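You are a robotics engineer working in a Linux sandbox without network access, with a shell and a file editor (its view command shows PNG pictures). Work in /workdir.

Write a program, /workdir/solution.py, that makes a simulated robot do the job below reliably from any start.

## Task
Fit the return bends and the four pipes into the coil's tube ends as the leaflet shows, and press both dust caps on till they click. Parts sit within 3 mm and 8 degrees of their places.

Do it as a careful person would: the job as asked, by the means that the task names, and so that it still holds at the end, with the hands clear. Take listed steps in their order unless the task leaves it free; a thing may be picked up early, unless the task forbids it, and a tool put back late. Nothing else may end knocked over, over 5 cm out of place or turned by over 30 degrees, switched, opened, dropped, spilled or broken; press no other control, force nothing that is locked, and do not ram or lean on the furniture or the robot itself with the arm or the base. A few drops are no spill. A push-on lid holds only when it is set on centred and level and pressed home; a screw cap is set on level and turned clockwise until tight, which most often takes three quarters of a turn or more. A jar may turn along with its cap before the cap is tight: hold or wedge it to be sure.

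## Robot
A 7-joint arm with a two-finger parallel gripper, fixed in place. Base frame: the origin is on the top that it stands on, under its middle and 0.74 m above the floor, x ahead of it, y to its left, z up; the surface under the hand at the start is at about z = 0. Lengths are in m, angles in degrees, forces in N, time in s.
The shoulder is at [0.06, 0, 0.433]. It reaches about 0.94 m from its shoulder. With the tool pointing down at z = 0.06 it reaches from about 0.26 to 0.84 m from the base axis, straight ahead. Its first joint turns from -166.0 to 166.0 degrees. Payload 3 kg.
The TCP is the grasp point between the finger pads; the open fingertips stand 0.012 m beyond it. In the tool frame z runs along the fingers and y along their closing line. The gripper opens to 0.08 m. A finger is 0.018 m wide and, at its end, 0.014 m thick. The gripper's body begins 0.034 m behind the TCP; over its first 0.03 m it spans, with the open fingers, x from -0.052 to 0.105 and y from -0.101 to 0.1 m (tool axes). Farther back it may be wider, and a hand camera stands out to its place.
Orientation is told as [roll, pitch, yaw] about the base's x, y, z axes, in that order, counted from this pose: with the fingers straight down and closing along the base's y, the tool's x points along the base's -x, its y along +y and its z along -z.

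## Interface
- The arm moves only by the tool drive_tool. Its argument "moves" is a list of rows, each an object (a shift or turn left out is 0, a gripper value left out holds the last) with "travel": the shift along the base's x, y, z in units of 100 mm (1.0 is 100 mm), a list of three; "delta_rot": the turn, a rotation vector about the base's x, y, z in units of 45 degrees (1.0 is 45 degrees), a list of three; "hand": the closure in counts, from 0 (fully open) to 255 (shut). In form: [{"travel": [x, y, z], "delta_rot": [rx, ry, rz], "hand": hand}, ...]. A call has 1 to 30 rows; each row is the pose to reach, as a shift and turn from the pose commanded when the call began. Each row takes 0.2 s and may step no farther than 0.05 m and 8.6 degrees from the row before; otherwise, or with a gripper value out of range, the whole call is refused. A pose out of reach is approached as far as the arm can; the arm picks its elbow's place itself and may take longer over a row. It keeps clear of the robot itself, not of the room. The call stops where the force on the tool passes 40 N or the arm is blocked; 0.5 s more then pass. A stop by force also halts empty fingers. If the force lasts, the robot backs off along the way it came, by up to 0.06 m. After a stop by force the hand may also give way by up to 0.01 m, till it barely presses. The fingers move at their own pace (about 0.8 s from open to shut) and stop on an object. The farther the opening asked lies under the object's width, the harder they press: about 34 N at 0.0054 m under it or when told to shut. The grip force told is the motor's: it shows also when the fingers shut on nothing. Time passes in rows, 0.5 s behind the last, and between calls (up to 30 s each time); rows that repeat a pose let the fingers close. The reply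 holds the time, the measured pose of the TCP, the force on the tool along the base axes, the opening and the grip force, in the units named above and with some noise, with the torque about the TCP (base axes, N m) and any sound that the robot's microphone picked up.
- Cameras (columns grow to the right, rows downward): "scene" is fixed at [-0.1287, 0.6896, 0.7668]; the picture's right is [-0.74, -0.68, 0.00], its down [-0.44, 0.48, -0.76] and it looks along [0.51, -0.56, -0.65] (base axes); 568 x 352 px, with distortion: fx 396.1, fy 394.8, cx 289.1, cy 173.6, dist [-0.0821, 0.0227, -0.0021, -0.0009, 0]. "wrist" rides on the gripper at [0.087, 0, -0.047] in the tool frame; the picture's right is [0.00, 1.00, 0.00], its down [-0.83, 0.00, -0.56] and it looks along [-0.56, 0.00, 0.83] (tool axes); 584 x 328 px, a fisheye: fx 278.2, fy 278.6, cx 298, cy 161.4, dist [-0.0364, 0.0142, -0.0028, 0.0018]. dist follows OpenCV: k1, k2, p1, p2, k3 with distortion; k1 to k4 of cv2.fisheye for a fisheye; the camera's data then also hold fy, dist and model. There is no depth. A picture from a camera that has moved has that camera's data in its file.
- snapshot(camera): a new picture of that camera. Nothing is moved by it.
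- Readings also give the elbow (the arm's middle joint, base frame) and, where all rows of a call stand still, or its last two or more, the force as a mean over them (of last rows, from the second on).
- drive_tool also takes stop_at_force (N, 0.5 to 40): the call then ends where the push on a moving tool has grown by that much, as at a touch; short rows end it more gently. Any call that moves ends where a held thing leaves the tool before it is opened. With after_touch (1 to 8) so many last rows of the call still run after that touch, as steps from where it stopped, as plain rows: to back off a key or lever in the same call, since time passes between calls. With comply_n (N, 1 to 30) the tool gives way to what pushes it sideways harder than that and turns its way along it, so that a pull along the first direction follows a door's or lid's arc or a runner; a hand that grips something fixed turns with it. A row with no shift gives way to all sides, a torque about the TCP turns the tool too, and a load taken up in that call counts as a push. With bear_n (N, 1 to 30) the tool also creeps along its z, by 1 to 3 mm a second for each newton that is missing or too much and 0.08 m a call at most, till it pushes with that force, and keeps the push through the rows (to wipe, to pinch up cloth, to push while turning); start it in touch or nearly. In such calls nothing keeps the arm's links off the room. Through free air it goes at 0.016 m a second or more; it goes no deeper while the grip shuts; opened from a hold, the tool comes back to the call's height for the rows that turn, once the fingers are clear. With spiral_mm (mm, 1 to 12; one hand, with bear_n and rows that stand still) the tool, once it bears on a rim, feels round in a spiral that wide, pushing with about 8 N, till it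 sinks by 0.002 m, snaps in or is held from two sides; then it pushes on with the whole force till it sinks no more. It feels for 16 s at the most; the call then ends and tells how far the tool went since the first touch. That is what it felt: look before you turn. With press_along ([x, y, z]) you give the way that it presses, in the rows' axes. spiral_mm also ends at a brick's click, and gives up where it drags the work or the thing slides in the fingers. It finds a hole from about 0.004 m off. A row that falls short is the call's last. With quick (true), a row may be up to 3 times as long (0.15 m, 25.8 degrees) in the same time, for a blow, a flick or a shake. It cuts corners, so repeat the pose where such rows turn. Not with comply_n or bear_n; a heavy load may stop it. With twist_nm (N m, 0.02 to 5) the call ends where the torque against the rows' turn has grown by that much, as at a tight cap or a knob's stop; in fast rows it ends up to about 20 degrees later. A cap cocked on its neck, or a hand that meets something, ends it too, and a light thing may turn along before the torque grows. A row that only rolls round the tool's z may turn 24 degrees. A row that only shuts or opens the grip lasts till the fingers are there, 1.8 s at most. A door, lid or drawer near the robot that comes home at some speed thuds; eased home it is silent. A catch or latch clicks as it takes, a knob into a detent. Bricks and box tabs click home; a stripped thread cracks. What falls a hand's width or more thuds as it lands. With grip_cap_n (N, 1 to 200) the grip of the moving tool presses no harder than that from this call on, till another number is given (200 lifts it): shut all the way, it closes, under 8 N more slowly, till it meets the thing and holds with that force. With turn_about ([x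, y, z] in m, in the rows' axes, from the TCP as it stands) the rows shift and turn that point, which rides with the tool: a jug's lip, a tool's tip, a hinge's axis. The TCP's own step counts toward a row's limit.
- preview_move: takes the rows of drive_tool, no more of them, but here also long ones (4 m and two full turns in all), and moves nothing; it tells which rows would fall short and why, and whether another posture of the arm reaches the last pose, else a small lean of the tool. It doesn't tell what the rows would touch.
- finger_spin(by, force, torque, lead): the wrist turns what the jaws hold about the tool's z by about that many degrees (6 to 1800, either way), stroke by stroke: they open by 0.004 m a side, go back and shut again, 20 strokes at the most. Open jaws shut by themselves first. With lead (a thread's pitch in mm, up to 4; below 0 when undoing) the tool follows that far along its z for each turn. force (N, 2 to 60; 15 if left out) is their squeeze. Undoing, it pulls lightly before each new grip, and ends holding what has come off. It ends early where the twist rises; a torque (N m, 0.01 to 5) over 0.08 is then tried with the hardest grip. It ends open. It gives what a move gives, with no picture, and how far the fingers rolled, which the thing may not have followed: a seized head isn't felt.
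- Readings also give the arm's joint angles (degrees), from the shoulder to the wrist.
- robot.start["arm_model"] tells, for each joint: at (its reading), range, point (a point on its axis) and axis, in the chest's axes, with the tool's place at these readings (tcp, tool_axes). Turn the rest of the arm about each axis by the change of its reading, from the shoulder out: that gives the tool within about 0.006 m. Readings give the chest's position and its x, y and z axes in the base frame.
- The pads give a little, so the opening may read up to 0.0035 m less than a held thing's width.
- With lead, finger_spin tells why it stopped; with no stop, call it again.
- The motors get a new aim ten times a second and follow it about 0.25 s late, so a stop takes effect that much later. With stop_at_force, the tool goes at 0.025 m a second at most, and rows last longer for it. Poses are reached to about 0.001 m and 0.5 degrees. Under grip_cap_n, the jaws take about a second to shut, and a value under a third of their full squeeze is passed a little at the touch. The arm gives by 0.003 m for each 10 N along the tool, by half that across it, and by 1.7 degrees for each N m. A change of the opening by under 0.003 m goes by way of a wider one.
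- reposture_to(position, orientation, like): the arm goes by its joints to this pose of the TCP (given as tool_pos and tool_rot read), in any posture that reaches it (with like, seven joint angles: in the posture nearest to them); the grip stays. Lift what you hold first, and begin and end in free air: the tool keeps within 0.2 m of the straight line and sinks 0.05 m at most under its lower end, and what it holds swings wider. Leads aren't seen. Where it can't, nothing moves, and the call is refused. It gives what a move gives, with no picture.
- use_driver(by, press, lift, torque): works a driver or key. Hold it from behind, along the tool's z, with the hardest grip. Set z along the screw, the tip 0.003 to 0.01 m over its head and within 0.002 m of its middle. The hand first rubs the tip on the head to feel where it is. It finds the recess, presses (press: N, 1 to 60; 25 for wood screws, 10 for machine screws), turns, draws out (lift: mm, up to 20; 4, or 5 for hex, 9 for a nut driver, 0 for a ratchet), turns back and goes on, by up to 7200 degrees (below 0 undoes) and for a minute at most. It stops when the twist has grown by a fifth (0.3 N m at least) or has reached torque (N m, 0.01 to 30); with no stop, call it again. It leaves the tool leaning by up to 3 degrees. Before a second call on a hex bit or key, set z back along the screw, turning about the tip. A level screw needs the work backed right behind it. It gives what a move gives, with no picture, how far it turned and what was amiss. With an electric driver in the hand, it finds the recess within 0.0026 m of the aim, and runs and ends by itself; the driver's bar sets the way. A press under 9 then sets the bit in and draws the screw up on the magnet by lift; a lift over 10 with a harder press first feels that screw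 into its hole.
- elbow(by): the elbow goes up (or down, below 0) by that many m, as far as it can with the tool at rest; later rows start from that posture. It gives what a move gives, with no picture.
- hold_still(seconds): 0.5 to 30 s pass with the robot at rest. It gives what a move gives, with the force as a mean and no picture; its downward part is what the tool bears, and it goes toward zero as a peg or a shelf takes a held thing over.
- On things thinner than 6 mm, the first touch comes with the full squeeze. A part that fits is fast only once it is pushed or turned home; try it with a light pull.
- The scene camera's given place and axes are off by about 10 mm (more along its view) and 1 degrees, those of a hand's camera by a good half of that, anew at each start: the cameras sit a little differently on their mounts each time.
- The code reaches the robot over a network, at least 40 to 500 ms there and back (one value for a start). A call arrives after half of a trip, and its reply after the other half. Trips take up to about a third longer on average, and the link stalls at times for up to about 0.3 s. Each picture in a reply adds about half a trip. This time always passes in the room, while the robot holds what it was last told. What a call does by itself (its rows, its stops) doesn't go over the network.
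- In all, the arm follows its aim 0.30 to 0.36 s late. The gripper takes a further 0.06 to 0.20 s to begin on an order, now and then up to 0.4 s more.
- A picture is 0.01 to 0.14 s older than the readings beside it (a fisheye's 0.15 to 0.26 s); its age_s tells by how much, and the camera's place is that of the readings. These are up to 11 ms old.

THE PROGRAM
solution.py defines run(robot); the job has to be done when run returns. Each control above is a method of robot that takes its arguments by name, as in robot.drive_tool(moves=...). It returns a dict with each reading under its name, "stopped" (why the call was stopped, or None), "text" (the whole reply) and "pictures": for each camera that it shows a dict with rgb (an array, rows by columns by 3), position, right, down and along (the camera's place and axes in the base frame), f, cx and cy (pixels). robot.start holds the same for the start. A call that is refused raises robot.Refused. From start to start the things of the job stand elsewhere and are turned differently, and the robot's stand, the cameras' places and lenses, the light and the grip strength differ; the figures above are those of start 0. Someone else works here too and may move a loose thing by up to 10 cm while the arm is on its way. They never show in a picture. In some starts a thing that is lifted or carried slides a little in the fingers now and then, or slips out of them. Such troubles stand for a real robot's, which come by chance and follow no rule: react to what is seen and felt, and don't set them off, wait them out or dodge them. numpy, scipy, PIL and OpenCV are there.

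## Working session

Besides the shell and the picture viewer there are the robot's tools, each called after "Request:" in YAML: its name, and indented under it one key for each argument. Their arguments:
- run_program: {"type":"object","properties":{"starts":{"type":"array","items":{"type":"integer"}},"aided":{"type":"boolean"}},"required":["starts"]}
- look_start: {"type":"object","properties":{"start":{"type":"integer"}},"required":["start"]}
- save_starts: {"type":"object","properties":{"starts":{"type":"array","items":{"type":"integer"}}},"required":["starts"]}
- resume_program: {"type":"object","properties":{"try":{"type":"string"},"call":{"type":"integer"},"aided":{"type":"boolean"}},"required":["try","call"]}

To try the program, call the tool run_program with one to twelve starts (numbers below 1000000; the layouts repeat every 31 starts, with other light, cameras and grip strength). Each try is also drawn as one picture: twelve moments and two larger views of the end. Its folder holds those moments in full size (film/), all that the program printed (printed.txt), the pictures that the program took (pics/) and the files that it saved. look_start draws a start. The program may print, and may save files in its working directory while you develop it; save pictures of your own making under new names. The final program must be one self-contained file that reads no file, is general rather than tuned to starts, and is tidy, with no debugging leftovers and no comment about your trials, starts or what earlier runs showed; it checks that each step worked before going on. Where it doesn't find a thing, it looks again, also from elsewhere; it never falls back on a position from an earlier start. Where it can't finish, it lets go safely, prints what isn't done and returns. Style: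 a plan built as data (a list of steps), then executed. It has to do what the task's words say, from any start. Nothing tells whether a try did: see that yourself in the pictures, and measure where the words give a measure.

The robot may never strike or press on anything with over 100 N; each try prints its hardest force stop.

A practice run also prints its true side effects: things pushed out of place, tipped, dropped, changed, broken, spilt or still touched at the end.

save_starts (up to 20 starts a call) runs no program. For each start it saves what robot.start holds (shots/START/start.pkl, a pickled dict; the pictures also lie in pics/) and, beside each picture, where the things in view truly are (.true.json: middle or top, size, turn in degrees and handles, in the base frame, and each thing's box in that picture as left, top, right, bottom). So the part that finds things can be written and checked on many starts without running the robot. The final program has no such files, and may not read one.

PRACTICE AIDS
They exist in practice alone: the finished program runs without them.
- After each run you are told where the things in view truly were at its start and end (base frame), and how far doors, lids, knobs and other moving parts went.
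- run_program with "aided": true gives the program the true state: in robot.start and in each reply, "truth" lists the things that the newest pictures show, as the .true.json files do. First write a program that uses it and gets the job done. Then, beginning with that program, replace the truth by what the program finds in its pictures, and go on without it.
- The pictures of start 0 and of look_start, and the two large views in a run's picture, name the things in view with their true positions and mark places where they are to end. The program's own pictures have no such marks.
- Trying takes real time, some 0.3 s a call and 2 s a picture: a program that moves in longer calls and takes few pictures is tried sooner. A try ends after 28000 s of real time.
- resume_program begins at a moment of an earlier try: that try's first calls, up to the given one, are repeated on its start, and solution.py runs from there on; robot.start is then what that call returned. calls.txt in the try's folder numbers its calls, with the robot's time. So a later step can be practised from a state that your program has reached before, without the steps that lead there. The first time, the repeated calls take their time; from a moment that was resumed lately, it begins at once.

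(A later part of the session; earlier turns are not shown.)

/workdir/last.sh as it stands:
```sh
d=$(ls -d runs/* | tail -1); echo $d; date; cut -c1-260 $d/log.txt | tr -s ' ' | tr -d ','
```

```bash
def rough_poses(kind, seeds, cloud, views, others):
    """Of the seed poses, those that come to cover the cloud's pixels best while staying inside the warm areas."""
    radii, evidence = kind.balls[:, 3], []
    for view in views:
        uv = view.project(cloud)
        uv = uv[sample(view.strange(others), uv) > 0]
        depth = cv2.distanceTransform(view.warm, cv2.DIST_L2, 5) - cv2.distanceTransform(1 - view.warm, cv2.DIST_L2, 5)
        evidence.append((view, uv[::len(uv) // 30 + 1], depth, length(cloud.mean(0) - view.eye) / view.focal[0]))

    def misses(poses):
        balls, rows = apply(poses, kind.balls[:, :3] - kind.middle), []
        for view, pixels, depth, metres in evidence:
            uv = view.project(balls)
            rows.append((radii - sample(depth, uv) * metres) * view.sees(balls))
            rows.append((length(uv[..., None, :, :] - pixels[:, None]) * metres - radii).min(-1))
        rows.append(2 * (0.8 * radii - balls[..., 2]))
        return np.log1p(np.maximum(np.concatenate(rows, -1), 0) / 0.004)

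    poses = seeds @ pose(kind.middle)
    poses = poses[np.argsort(length(misses(poses)))[:len(seeds) // 50 + 4]]
    steps = np.diag([0.0005] * 3 + [0.025] * 3)
    for _ in range(10):
        miss = misses(poses)
        rates = misses(nudged(poses[:, None], steps)) - miss[:, None]
        change = np.linalg.solve(rates @ rates.swapaxes(1, 2) + 0.03 * np.eye(6), -rates @ miss[..., None])
        poses = nudged(poses, change[..., 0] @ steps)
    chosen = []
    for T in poses[np.argsort(length(misses(poses)))] @ pose(-kind.middle):
        if all(angle(T[:3, 2], other[:3, 2]) > 25 for other in chosen):
            chosen.append(T)
    return chosen[:2]


def tidied(kind, T, bench):
    """The pose, set exactly into a stable pose on the bench where it nearly is in one; and whether it was."""
    if kind is not BEND:
        across = np.cross(Z, T[:3, 2]) if 30 < angle(T[:3, 2], Z) < 150 else np.cross(bench.frame[:3, 1], T[:3, 2])
        T = pose(T[:3, 3], np.c_[unit(across), unit(np.cross(T[:3, 2], across)), T[:3, 2]])
    elif T[2, 1] < 0:
        T = T @ pose(axes=turn(Z, 180))
    for rest in kind.rests:
        stable = pose(bench.frame[2, 3] * Z, turn(Z, heading(T[:3, 0]))) @ rest
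        offset = apply(T, kind.middle) - apply(stable, kind.middle)
        if apart(stable, T)[1] < (20 if kind is CAP else 6) and abs(offset[2]) < 0.0025:
            return shifted(stable, offset * (1, 1, 0)), True
    return T, False


LOOSE = np.array([0.005, 0.005, 0.005, 10, 10, 10])
RESTING = np.array([0.005, 0.005, 0.0001, 0.1, 0.1, 10])


def measured(part, views, others, give=LOOSE):
    """The part as the views show it, and the share of its outline that matches."""
    fitted, match = refine(part, views, others, give)
    fitted, resting = tidied(part.kind, fitted, views[0].camera.bench)
    if resting and give is LOOSE:
        fitted, match = refine(Part(part.kind, fitted), views, others, RESTING, reaches=(2,))
    return Part(part.kind, fitted), match or 0


def identify(cloud, views, kinds, others):
    """The part of one of these kinds that a cloud is, or None."""
    views = best_views(views, cloud)
    if len(views) < 2:
        return None
    yellow = np.mean([sample(view.yellow, view.project(cloud)).mean() for view in views]) > 0.4
    kinds, best = [kind for kind in kinds if (kind is CAP) == yellow], (None, 0.55)
    for thorough in (False, True):
        for kind in kinds:
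            axes = np.concatenate([turn(Z, np.arange(0, 360, 15)) @ rest[:3, :3] for rest in kind.rests[:2]])
            middles = cloud.mean(0)
            if thorough:
                axes = Rotation.random(1200, random_state=0).as_matrix()
                middles = middles + (np.resize(cloud, (1200, 3)) - middles) * np.linspace(0, 1, 1200)[:, None] ** 2
            for rough in rough_poses(kind, pose(middles, axes) @ pose(-kind.middle), cloud, views, others):
                best = max(best, measured(Part(kind, rough), views, others), key=lambda found: found[1])
                if best[1] > 0.8:
                    return best[0]
    return best[0]

E
cat > src/f_arm.py <<'E'

# ---------------------------------------------------------------- moving


class Setback(Exception):
    """Something did not go as planned, but may be tried again."""


class Arm:
    """The robot's controls in absolute poses."""

    def __init__(self, robot):
        self.robot, self.sounds = robot, []
        self.note(robot.start)
        self.aim = self.tool

    def note(self, reply):
        spin = Rotation.from_euler("xyz", reply["tool_rot"], degrees=True).as_matrix()
        self.tool, self.q = pose(reply["tool_pos"], spin @ DOWN), np.array(reply["joint angles"])
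        self.gap, self.force = reply["finger_gap"], np.array(reply.get("mean force", reply["contact_force"]))
        if reply.get("heard"):
            self.sounds.append(str(reply["heard"]))

    def arrive(self, reply, aim):
        """Notes a move's reply. Tells whether the move ran to its end."""
        self.note(reply)
        whole = not reply["stopped"] and "out of reach" not in reply["text"]
        self.aim = aim if whole else self.tool
        return whole

    def rows(self, goal, step=0.015, rest=0):
        shift, spin = apart(self.aim, goal)
        count = min(int(max(shift / step, spin / 6)) + 1, 30 - rest)
        poses = between(self.aim, goal, np.minimum(np.arange(1, count + rest + 1) / count, 1))
        return [{"travel": (10 * (T[:3, 3] - self.aim[:3, 3])).tolist(),
                 "delta_rot": (rotvec(self.aim, T) / 45).tolist()} for T in poses]

    def reaches(self, goal):
        return "would fall short" not in self.robot.preview_move(moves=self.rows(goal))

    def line(self, goal, step=0.015, rest=0, **options):
        return self.arrive(self.robot.drive_tool(moves=self.rows(goal, step, rest), **options), goal)

    def correct(self, goal):
        """Takes up what the arm has fallen short of a pose in free air."""
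        for _ in range(2):
            shift, spin = apart(self.tool, goal)
            if shift > 0.0006 or spin > 0.6:
                self.line(goal @ inv(self.tool) @ self.aim, rest=1, stop_at_force=8)

    def swing(self, q):
        goal = tool_pose(q)[0]
        angles = Rotation.from_matrix(goal[:3, :3] @ DOWN).as_euler("xyz", degrees=True)
        try:
            reply = self.robot.reposture_to(position=goal[:3, 3].tolist(), orientation=angles.tolist(), like=q.tolist())
        except self.robot.Refused:
            return False
        return self.arrive(reply, goal)

    def grip(self, gap):
        counts = int(round(255 * (1 - np.clip(gap / 0.08, 0, 1))))
        self.arrive(self.robot.drive_tool(moves=[{"hand": counts}] * 2), self.aim)

    def wait(self, seconds=0.5):
        self.note(self.robot.hold_still(seconds=seconds))

    def picture(self):
        return self.robot.snapshot(camera="wrist")["pictures"]["wrist"]


def hops(start, goal):
    """A straight joint move, cut up until the tool stays near a straight line in each piece."""
    path = tool_pose(np.linspace(start, goal, 13))[:, :3, 3]
    sag = min(path[0, 2], path[-1, 2]) - path[:, 2].min()
    if sag < 0.03 and length(path - np.linspace(path[0], path[-1], 13)).max() < 0.13:
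        return [goal]
    return hops(start, (start + goal) / 2) + hops((start + goal) / 2, goal)

E
cat > src/g_look.py <<'E'

# ---------------------------------------------------------------- finding the things

WORK_AREA = np.array([(-0.32, -0.66), (0.3, 0.66)])  # in the bench frame


class Scout:
    """Moves the arm about and keeps track of where the things are."""

    def __init__(self, robot):
        self.arm, self.camera, self.rng = Arm(robot), Camera(), np.random.default_rng(0)
        self.parts, self.views = [], []
        self.held = None  # the part in the fingers, posed in the tool frame

    @property
    def bench(self):
        return self.camera.bench

    def others(self, part):
        return [other for other in self.parts if other is not part]

    def missing(self):
        return [kind for kind in KINDS if sum(part.kind is kind for part in self.parts) < kind.count]

    def load(self):
        return load_points(self.arm.gap, self.held)

    def look(self, settled=False):
        if not settled:
            self.arm.wait()
        self.views = self.views[-29:] + [View(self.camera, self.arm.picture(), self.arm.tool, self.arm.gap)]
        return self.views[-1]

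    def travel(self, goal):
        room = Room(self.bench, self.parts)
        for _ in range(4):
            route = room.route(self.arm.q, goal, self.load(), self.rng) or []
            if route and all(self.arm.swing(q) for a, b in zip([self.arm.q] + route, route) for q in hops(a, b)):
                return
            if self.held and self.arm.gap < 0.003:
                raise Setback(f"the {self.held.kind.name} slipped out of the fingers")
            outward = unit((self.arm.tool[:3, 3] - SHOULDER) * (1, 1, 0))
            self.arm.line(shifted(self.arm.tool, 0.03 * Z + 0.005 * outward), stop_at_force=10)
        raise Setback("the arm found no way")

    def find_coil(self):
        """Looks round from above the cards until the pattern of tube ends shows."""
        self.arm.line(shifted(self.arm.tool, max(0.34 - self.arm.tool[2, 3], 0) * Z), 0.03)
        side, best = np.sign(self.arm.q[0]) or 1, (0.4, None, None)
        for count, bearing in enumerate(side * np.array([45, 0, -45, -90, -20, 20, 90])):
            for radius in (0.42,) if count < 3 else (0.36, 0.5):
                tool = pose(SHOULDER * (1, 1, 0), turn(Z, bearing)) @ pose((radius, 0, 0.34), turn(Y, 25) @ DOWN)
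                q = postures(tool, np.zeros(1))[0]
                if self.arm.swing(q[np.nanargmin(np.abs(q[:, 2]) + np.abs(q[:, 4]))]):
                    view = self.look()
                    best = max(best, (*spot_coil(view), view), key=lambda found: found[0])
            if count >= 2 and best[0] > 0.6:
                break
        if best[1] is None:
            raise Setback("the coil is not in view")
        self.camera.bench = Bench(best[1])
        calibrate(self.camera, [best[2]], (4, 2))

    def measure_coil(self):
        """Looks at the coil with the hand turned in many ways; that gives both its pose and the camera's mount."""
        room, first, chosen = Room(self.bench, self.pipes_in_stands()), len(self.views), []
        for y, distance in ((-0.1, 0.26), (0.1, 0.26), (-0.13, 0.17), (0.13, 0.17), (-0.05, 0.17), (0.05, 0.17)):
            q = room.viewpoints(apply(self.bench.frame, [(0, y, RIM_Z)]), distance, self.load(), self.rng)
            if len(q):
                novelty = np.min([apart(tool_pose(q), tool_pose(other))[1] for other in [self.arm.q] + chosen], 0)
                chosen.append(q[novelty.argmax()])
        for q in chosen:
            self.travel(q)
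            self.look()
            if len(self.views) <= first + 3:
                calibrate(self.camera, self.views, (10, 6, 3))
        if calibrate(self.camera, self.views[first:], (4, 2, 2)) < 0.4:
            raise Setback("the coil's tube ends do not match the pictures")

    def pipes_in_stands(self):
        return [Part(kind, self.bench.frame @ pose(hole)) for kind, hole in STAND_HOLES]

    def tour(self, spots, distance, most, views=()):
        """Takes up to that many pictures, so that each of the spots has been seen from several sides."""
        def insight(tool):
            rays = apply(tool, self.camera.mount[:3, 3]) - spots
            weight = self.views[-1].sees(spots, tool) * np.clip(2.6 - length(rays) / distance * 1.4, 0, 1)
            weight = weight * np.clip((70 - angle(rays, Z)) / 20, 0, 1)
            return weight[:, None, None] * (np.eye(3) - unit(rays)[:, :, None] * unit(rays)[:, None])

        def doubt(known):
            return np.mean(np.linalg.det(known + 0.3 * np.eye(3)) ** -0.5, -1)

        q = Room(self.bench, self.parts).viewpoints(spots, distance, self.load(), self.rng)
        offers = np.array([insight(tool) for tool in tool_pose(q)])
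        known, chosen = sum((insight(view.tool) for view in views), np.zeros((len(spots), 3, 3))), []
        while len(chosen) < min(most, len(q)):
            chosen.append(np.argmin(doubt(known + offers)))
            known, offers[chosen[-1]] = known + offers[chosen[-1]], 0
        views = list(views)
        while chosen:
            chosen.sort(key=lambda k: -length(q[k] - self.arm.q))
            self.travel(q[chosen.pop()])
            views.append(self.look())
        return views

    def open_space(self, spacing, heights, around=None, radius=None):
        """A lattice of points at these heights over the bench and the fixtures, or its part around a point."""
        room = Room(self.bench, [])
        points = apply(self.bench.frame, grid(*[np.arange(*span, spacing) for span in WORK_AREA.T], [0]))
        if around is not None:
            points = points[length((points - around)[:, :2]) < radius]
        points = points[self.bench.local(points)[:, 0] < self.bench.card_foot[self.bench.cells(points)[1]] + 0.02]
        floor = room.height(points)
        return (points[:, None] + (floor[:, None] + heights)[..., None] * Z).reshape(-1, 3)

    def take_stock(self, views, around=None, radius=None):
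        """Brings the list of loose parts up to date with the views."""
        for part in [part for part in self.parts if not part.place]:
            good = best_views(views, apply(part.pose, part.kind.balls[:, :3]))
            if len(good) >= 2 and (around is None or length((part.middle - around)[:2]) < radius + 0.1):
                if (refine(part, good, self.others(part), LOOSE / 10, reaches=(2,))[1] or 0) < 0.5:
                    self.parts.remove(part)
        voxels = self.open_space(0.004, np.arange(0.004, 0.07, 0.004), around, radius)
        for _ in range(2):
            count = len(self.parts)
            for cloud in clouds(views, self.parts, voxels)[:20] if self.missing() else []:
                part = identify(cloud, views, self.missing(), self.parts)
                if part and all(length(part.middle - other.middle) > 0.008 for other in self.parts):
                    self.parts.append(part)
            if len(self.parts) == count:
                break

    def survey(self):
        """Looks over the whole bench, and again from elsewhere while parts are missing."""
        views = [] if self.parts else self.views
        self.parts = self.parts or self.pipes_in_stands()
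        for most in (8, 5, 5):
            views = self.tour(self.open_space(0.03, [0.01]), 0.33, most, views)
            map_bench(self.bench, views)
            self.take_stock(views)
            if not self.missing():
                return

    def search(self, around, radius):
        """Looks closely at the surroundings of a point."""
        views = []
        for most in (3, 2):
            views = self.tour(self.open_space(radius / 6, [0.012], around, radius), 0.17 + radius / 2, most, views)
            self.take_stock(views, around, radius + 0.04)
            if not self.missing():
                return

E
cat >> src/c_kin.py <<'E'

def load_points(gap, held=None):
    """Points of the fingers and of the part that they hold."""
    return np.r_[finger_points(gap)[::5], held.pieces.reshape(-1, 3)[::5] if held else np.zeros((0, 3))]

E
cat > dev_survey.py <<'E'
def run(robot):
    s=Scout(robot); G['job']=s
    s.find_coil(); log('coil',s.bench.frame[:3,3],heading(s.bench.frame[:3,0]))
    s.measure_coil(); log('coil',s.bench.frame[:3,3],heading(s.bench.frame[:3,0]),s.camera.mount[:3,3])
    s.survey(); log('missing',[k.name for k in s.missing()])
E
cat > dev.py <<'E'

# ---- dev wrapper
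import time as _time, pickle as _pickle, traceback as _tb
np.set_printoptions(precision=4,suppress=True,linewidth=200)
G={'pics':[],'t0':_time.time(),'calls':0}
_log=open('log.txt','w',buffering=1)
def log(*a): print('%4d c%d p%d'%(_time.time()-G['t0'],G['calls'],len(G['pics'])),*a,file=_log)
class _Spy:
    def __init__(s,r): s.r=r; s.start=r.start; s.Refused=r.Refused
    def __getattr__(s,n):
        def f(**k):
            try: r=getattr(s.r,n)(**k)
            except s.r.Refused as e:
                log('!REFUSED',n,str(e)[:100],np.round(k.get('like',0)),G['job'].arm.q); raise
            G['calls']+=1
            if r.get('stopped') or 'out of reach' in r['text'] or 'would fall short' in r or r.get('heard'):
                log('  .',n,(r.get('stopped') or '').replace('the force on the tool changed by as much as was asked','TOUCH')[:G.get('w',200)],[v for a,v in r.items() if 'reach' in a or 'short' in a],r.get('heard',''),r.get('contact_force'),r.get('joint angles') if 'asked' not in (r.get('stopped') or '') else '')
            if n=='reposture_to' and np.abs(np.subtract(k['like'],r['joint angles']))[[1,3,4,5,6]].max()>8: log('!posture',np.round(k['like']),r['joint angles'])
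            if n=='snapshot':
                p=dict(r['pictures'][k['camera']]); a=G['job'].arm
                p['rgb']=cv2.imencode('.webp',np.asarray(p['rgb']),[cv2.IMWRITE_WEBP_QUALITY,101])[1]
                G['pics'].append((p,a.tool,a.gap,r.get('truth')))
            return r
        return f
_run=run
def run(robot):
    try: _run(_Spy(robot))
    except Exception: log('!CRASH',_tb.format_exc()); raise
    finally:
        j=G['job']; b=j.bench
        _pickle.dump(dict(pics=G['pics'],mount=j.camera.mount,bench=b and (b.frame,b.card_foot,b.bare),parts=[(p.kind.name,p.pose) for p in j.parts],extra=G.get('extra')),open('dump.pkl','wb'))
        log('end cpu',round(_time.process_time()))
E
cat > build.sh <<'E'
# usage: build.sh [extra files]; no args = final program
cat src/*.py "$@" > solution.py; cat src/*.py > sol.py; python3 -c "import ast;ast.parse(open('solution.py').read()); import sol"
E
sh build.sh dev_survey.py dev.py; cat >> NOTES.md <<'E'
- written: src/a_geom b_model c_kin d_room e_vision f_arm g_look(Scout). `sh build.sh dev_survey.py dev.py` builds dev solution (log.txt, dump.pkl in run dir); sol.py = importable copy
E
```

```text
(no output)
```

Request:
run_program:
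  starts: [1]
  aided: true

```text
start 1: the simulator could not run this start; take another
```

```bash
cd /workdir; sh last.sh
```

```text
runs/007_start0
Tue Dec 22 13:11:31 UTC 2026
shut [410. 259. 17.] [409.4 258.9 16.5] [0.0 -0.3 -19.8] F [-0. -0. 0.1] [0.01 -0.01 0.02] 0.0207 
 truth [('dust cap' [0.411 0.258 0.181] -19.0 0 [0.173 0.189])]
shut [400. 430. 55.] [400.3 430. 55.5] [-0.1 0.0 0.1] F [-0.2 -0.2 0. ] [-0.03 -0.05 -0.01] 0.0157 
 truth [('outlet pipe' [0.399 0.43 0.174] -90.0 0 [0.141 0.208])]
rep [ 33. -1. 7. 168. 1. 14. -5.] 0.079 [37.0 -1.2 3.6 167.6 -0.3 13.7 -4.1] None
in [313.8 216.7 105. ] [314.2 217. 111.6] [-0.1 0.1 44.8] F [0.7 0.5 1. ] [0.02 0.0 0.01] 0.0157 stopped in row 11: the force on the tool changed by as much as was asked; the commanded pose now lies on the r 
shut [200. 450. 18.] [200.2 450.1 18. ] [0.0 -0.1 45.0] F [-0.1 0.1 0.2] [0.01 0.01 0.0] 0.0205 
 truth [('dust cap' [0.202 0.45 0.18] 45.0 0 [0.172 0.188])]
rep [ 33. -1. 7. 168. 1. 14. -5.] 0.079 [40.0 -1.3 0.4 167.8 -0.2 13.5 -4.2] None
over [313.8 216.7 153. ] [312.9 216.5 153. ] [0.0 -0.1 44.8] F [-1.5 0.5 -0.5] [-0.03 -0.02 0.01] 0.0205 
d2 [313.8 216.7 145. ] [313.8 217.3 145.1] [0.0 0.0 44.7] F [ 0.1 0. -0.1] [0.01 0.06 -0.03] 0.0205 
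d6 [313.8 216.7 141. ] [313.8 217.1 141.4] [0.0 0.0 44.7] F [ 0. 0.2 -0.1] [0.0 0.0 0.0] 0.0205 
d9 [313.8 216.7 138. ] [313.8 217.1 138.2] [0.0 0.0 44.7] F [-0.3 -0.3 -0.2] [-0.01 -0.04 -0.01] 0.0205 
d12 [313.8 216.7 135. ] [313.8 217.1 135.3] [0.0 0.0 44.7] F [ 0.1 -0.2 0.1] [-0.03 -0.02 0.01] 0.0205 
d14 [313.8 216.7 133. ] [313.7 216.9 134.2] [0.0 0.0 44.7] F [-0.5 -0.7 3. ] [-0.02 0.05 -0.03] 0.0205 {'heard': 'snap'}
d16 [313.8 216.7 131. ] [313.8 217. 134.1] [0.0 0.0 44.7] F [-1.5 -1.3 9.1] [-0.09 0.11 0.03] 0.0205 
d18 [313.8 216.7 129. ] [314.1 217.7 133.9] [0.0 -0.1 44.7] F [-2.2 -1.1 14.3] [-0.03 0.08 0.01] 0.0205 
d20 [313.8 216.7 127. ] [314.8 217.8 133.7] [0.0 -0.3 44.7] F [-2.1 -1.1 19.8] [-0.02 0.06 0.0] 0.0205 
d22 [313.8 216.7 125. ] [315.4 218.1 133.3] [-0.1 -0.5 44.7] F [-1.9 -0.5 24.9] [0.04 0.03 -0.03] 0.0205 
 truth [('outlet pipe' [0.315 0.218 0.095] -45.0 3 [0.061 0.129]) ('dust cap' [0.316 0.218 0.124] 45.0 2 [0.116 0.132])]
pull [313.8 216.7 137.3] [313.9 216.9 137.3] [0.0 -0.2 44.7] F [ 1. 1.3 -1.2] [0.09 -0.06 0.0] 0.0205 
 truth [('outlet pipe' [0.314 0.217 0.099] -45.0 1 [0.065 0.132]) ('dust cap' [0.314 0.217 0.128] 45.0 1 [0.12 0.135])]
 truth [('outlet pipe' [0.314 0.217 0.095] -45.0 0 [0.062 0.129]) ('dust cap' [0.314 0.217 0.124] 45.0 0 [0.116 0.132])]
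rep [ 51. 1. 18. 164. -1. 15. -13.] 0.08 [43.9 1.1 24.7 164.5 -2.1 14.4 -12.2] None
shut [186. 330. 40.] [186. 330. 39.6] [0.0 -0.3 82.8] F [-0.1 0.2 0.2] [-0.01 -0.01 0.0] 0.0115 
 truth [('return bend' [0.187 0.328 0.173] -97.0 3 [0.15 0.195])]
 truth [('return bend' [0.188 0.327 0.022] -97.0 0 [0.0 0.044])]
shut [272. 425. 40.] [272.3 425.1 39.8] [0.1 -0.2 64.0] F [-0.2 0. 0.1] [0.0 0.0 0.0] 0.0116 
 truth [('return bend' [0.273 0.427 0.172] 64.0 0 [0.15 0.194])]
 truth [('return bend' [0.273 0.427 0.022] 64.0 0 [0.0 0.044])]
touch [ 100. -500. 0.] [ 100. -500.1 12.2] [0.1 0.1 -90.1] F [0.2 0.3 0.6] [0.02 -0.02 -0.01] 0.018 stopped in row 22: the force on the tool changed by as much as was asked; the commanded pose now lies on the r 
touch [ 100. -500. 0.] [ 101. -501.4 52. ] [-0.7 -44.2 -89.8] F [ 0.2 0.5 -0.1] [0.02 0.02 0.0] 0.018 {'out of reach approached as far as the arm can': 'row 1 (row 1: joint 2 5 at its end (1 is at the shoulder); short by 0.004 m and 1.0 degrees)'
 [ 100. -500. 100.] [ 101.4 -502. 152.8] [-0.9 -52.5 -89.8] F [-0.5 0.7 0. ] [0.02 -0.01 -0.01] 0.018 {'out of reach approached as far as the arm can': 'row 2 (row 2: joint 2 5 at its end (1 is at the shoulder); short by 0.001 m and 5.0 degrees)'}
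 [ 100. -500. 50.] [ 101.6 -502.5 145.4] [-1.0 -52.0 -89.7] F [ 1. -0.5 -0.2] [-0.02 0.01 0.02] 0.018 {'out of reach approached as far as the arm can': 'row 1 (row 1: joint 2 5 at its end (1 is at the shoulder); short by 0.018 m and 1.0 degrees)'}
touch [ 100. -500. 0.] [ 102.9 -503. 134.2] [-0.9 -51.4 -90.3] F [-0.6 0.2 0.6] [0.0 0.03 0.02] 0.018 {'out of reach approached as far as the arm can': 'row 8 (row 8: joint 2 5 at its end (1 is at the shoulder); short by 0.004 m and 1.0 degrees)'
touch [ 100. -500. 0.] [ 103.4 -502.8 134.7] [-1.1 48.6 -90.0] F [0.4 1.1 0.2] [0.01 -0.03 -0.03] 0.018 
touch [ 100. -500. 0.] [ 103.1 -503.5 134.4] [-36.9 11.2 -7.9] F [ 0.3 -0.2 -0.9] [0.02 -0.01 -0.03] 0.018 
```

```bash
cd /workdir && ls -la . src runs && cat build.sh dev.py dev_survey.py last.sh
```

```text
.:
total 228
drwxr-xr-x  7 agent agent  4096 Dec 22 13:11 .
drwxr-xr-x 22 root  root   4096 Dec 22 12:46 ..
-rw-r--r--  1 agent agent   187 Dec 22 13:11 build.sh
-rw-r--r--  1 agent agent   440 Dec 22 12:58 cal0.pkl
-rw-r--r--  1 agent agent  1224 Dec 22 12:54 cam.py
-rw-r--r--  1 agent agent  1925 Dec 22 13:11 dev.py
-rw-r--r--  1 agent agent   292 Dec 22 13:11 dev_survey.py
-rw-r--r--  1 agent agent  1296 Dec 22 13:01 e1.py
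-rw-r--r--  1 agent agent  1602 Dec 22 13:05 e2.py
-rw-r--r--  1 agent agent    91 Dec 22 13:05 last.sh
-rw-r--r--  1 agent agent  1882 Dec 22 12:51 lay.py
-rw-r--r--  1 agent agent  2019 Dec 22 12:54 m1.py
-rw-r--r--  1 agent agent   772 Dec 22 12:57 m2.py
-rw-r--r--  1 agent agent  2172 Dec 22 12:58 m3.py
-rw-r--r--  1 agent agent  2774 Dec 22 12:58 m4.py
-rw-r--r--  1 agent agent  1873 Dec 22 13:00 m5.py
-rw-r--r--  1 agent agent   597 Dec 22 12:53 mont.py
drwxr-xr-x  2 agent agent  4096 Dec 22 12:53 pics
drwxr-xr-x  7 agent agent  4096 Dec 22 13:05 runs
drwxr-xr-x 33 agent agent  4096 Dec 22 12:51 shots
-rw-r--r--  1 agent agent 54869 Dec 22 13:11 sol.py
-rw-r--r--  1 agent agent 57086 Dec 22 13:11 solution.py
drwxr-xr-x  2 agent agent  4096 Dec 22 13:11 src
drwxr-xr-x  3 agent agent  4096 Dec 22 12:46 start0
-rw-r--r--  1 agent agent   989 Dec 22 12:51 tab.py
-rw-r--r--  1 agent agent  3222 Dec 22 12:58 v0.py
-rw-r--r--  1 agent agent  1425 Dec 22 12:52 xlib.py
-rw-r--r--  1 agent agent  1906 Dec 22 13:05 xlib2.py
-rw-r--r--  1 agent agent   893 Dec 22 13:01 xlib3.py

runs:
total 28
drwxr-xr-x 7 agent agent 4096 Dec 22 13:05 .
drwxr-xr-x 7 agent agent 4096 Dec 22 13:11 ..
drwxr-xr-x 4 agent agent 4096 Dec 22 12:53 003_start0
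drwxr-xr-x 4 agent agent 4096 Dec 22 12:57 004_start0
drwxr-xr-x 4 agent agent 4096 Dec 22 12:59 005_start0
drwxr-xr-x 4 agent agent 4096 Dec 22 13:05 006_start0
drwxr-xr-x 4 agent agent 4096 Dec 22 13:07 007_start0

src:
total 72
drwxr-xr-x 2 agent agent  4096 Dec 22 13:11 .
drwxr-xr-x 7 agent agent  4096 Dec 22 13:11 ..
-rw-r--r-- 1 agent agent  2585 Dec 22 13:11 a_geom.py
-rw-r--r-- 1 agent agent  6150 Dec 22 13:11 b_model.py
-rw-r--r-- 1 agent agent  7795 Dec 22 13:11 c_kin.py
-rw-r--r-- 1 agent agent  8733 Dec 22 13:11 d_room.py
-rw-r--r-- 1 agent agent 18622 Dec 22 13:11 e_vision.py
-rw-r--r-- 1 agent agent  3225 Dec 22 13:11 f_arm.py
-rw-r--r-- 1 agent agent  7759 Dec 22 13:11 g_look.py
# usage: build.sh [extra files]; no args = final program
cat src/*.py "$@" > solution.py; cat src/*.py > sol.py; python3 -c "import ast;ast.parse(open('solution.py').read()); import sol"

# ---- dev wrapper
import time as _time, pickle as _pickle, traceback as _tb
np.set_printoptions(precision=4,suppress=True,linewidth=200)
G={'pics':[],'t0':_time.time(),'calls':0}
_log=open('log.txt','w',buffering=1)
def log(*a): print('%4d c%d p%d'%(_time.time()-G['t0'],G['calls'],len(G['pics'])),*a,file=_log)
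class _Spy:
    def __init__(s,r): s.r=r; s.start=r.start; s.Refused=r.Refused
    def __getattr__(s,n):
        def f(**k):
            try: r=getattr(s.r,n)(**k)
            except s.r.Refused as e:
                log('!REFUSED',n,str(e)[:100],np.round(k.get('like',0)),G['job'].arm.q); raise
            G['calls']+=1
            if r.get('stopped') or 'out of reach' in r['text'] or 'would fall short' in r or r.get('heard'):
                log('  .',n,(r.get('stopped') or '').replace('the force on the tool changed by as much as was asked','TOUCH')[:G.get('w',200)],[v for a,v in r.items() if 'reach' in a or 'short' in a],r.get('heard',''),r.get('contact_force'),r.get('joint angles') if 'asked' not in (r.get('stopped') or '') else '')
            if n=='reposture_to' and np.abs(np.subtract(k['like'],r['joint angles']))[[1,3,4,5,6]].max()>8: log('!posture',np.round(k['like']),r['joint angles'])
            if n=='snapshot':
                p=dict(r['pictures'][k['camera']]); a=G['job'].arm
                p['rgb']=cv2.imencode('.webp',np.asarray(p['rgb']),[cv2.IMWRITE_WEBP_QUALITY,101])[1]
                G['pics'].append((p,a.tool,a.gap,r.get('truth')))
            return r
        return f
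_run=run
def run(robot):
    try: _run(_Spy(robot))
    except Exception: log('!CRASH',_tb.format_exc()); raise
    finally:
        j=G['job']; b=j.bench
        _pickle.dump(dict(pics=G['pics'],mount=j.camera.mount,bench=b and (b.frame,b.card_foot,b.bare),parts=[(p.kind.name,p.pose) for p in j.parts],extra=G.get('extra')),open('dump.pkl','wb'))
        log('end cpu',round(_time.process_time()))
def run(robot):
    s=Scout(robot); G['job']=s
    s.find_coil(); log('coil',s.bench.frame[:3,3],heading(s.bench.frame[:3,0]))
    s.measure_coil(); log('coil',s.bench.frame[:3,3],heading(s.bench.frame[:3,0]),s.camera.mount[:3,3])
    s.survey(); log('missing',[k.name for k in s.missing()])
d=$(ls -d runs/* | tail -1); echo $d; date; cut -c1-260 $d/log.txt | tr -s ' ' | tr -d ','
```

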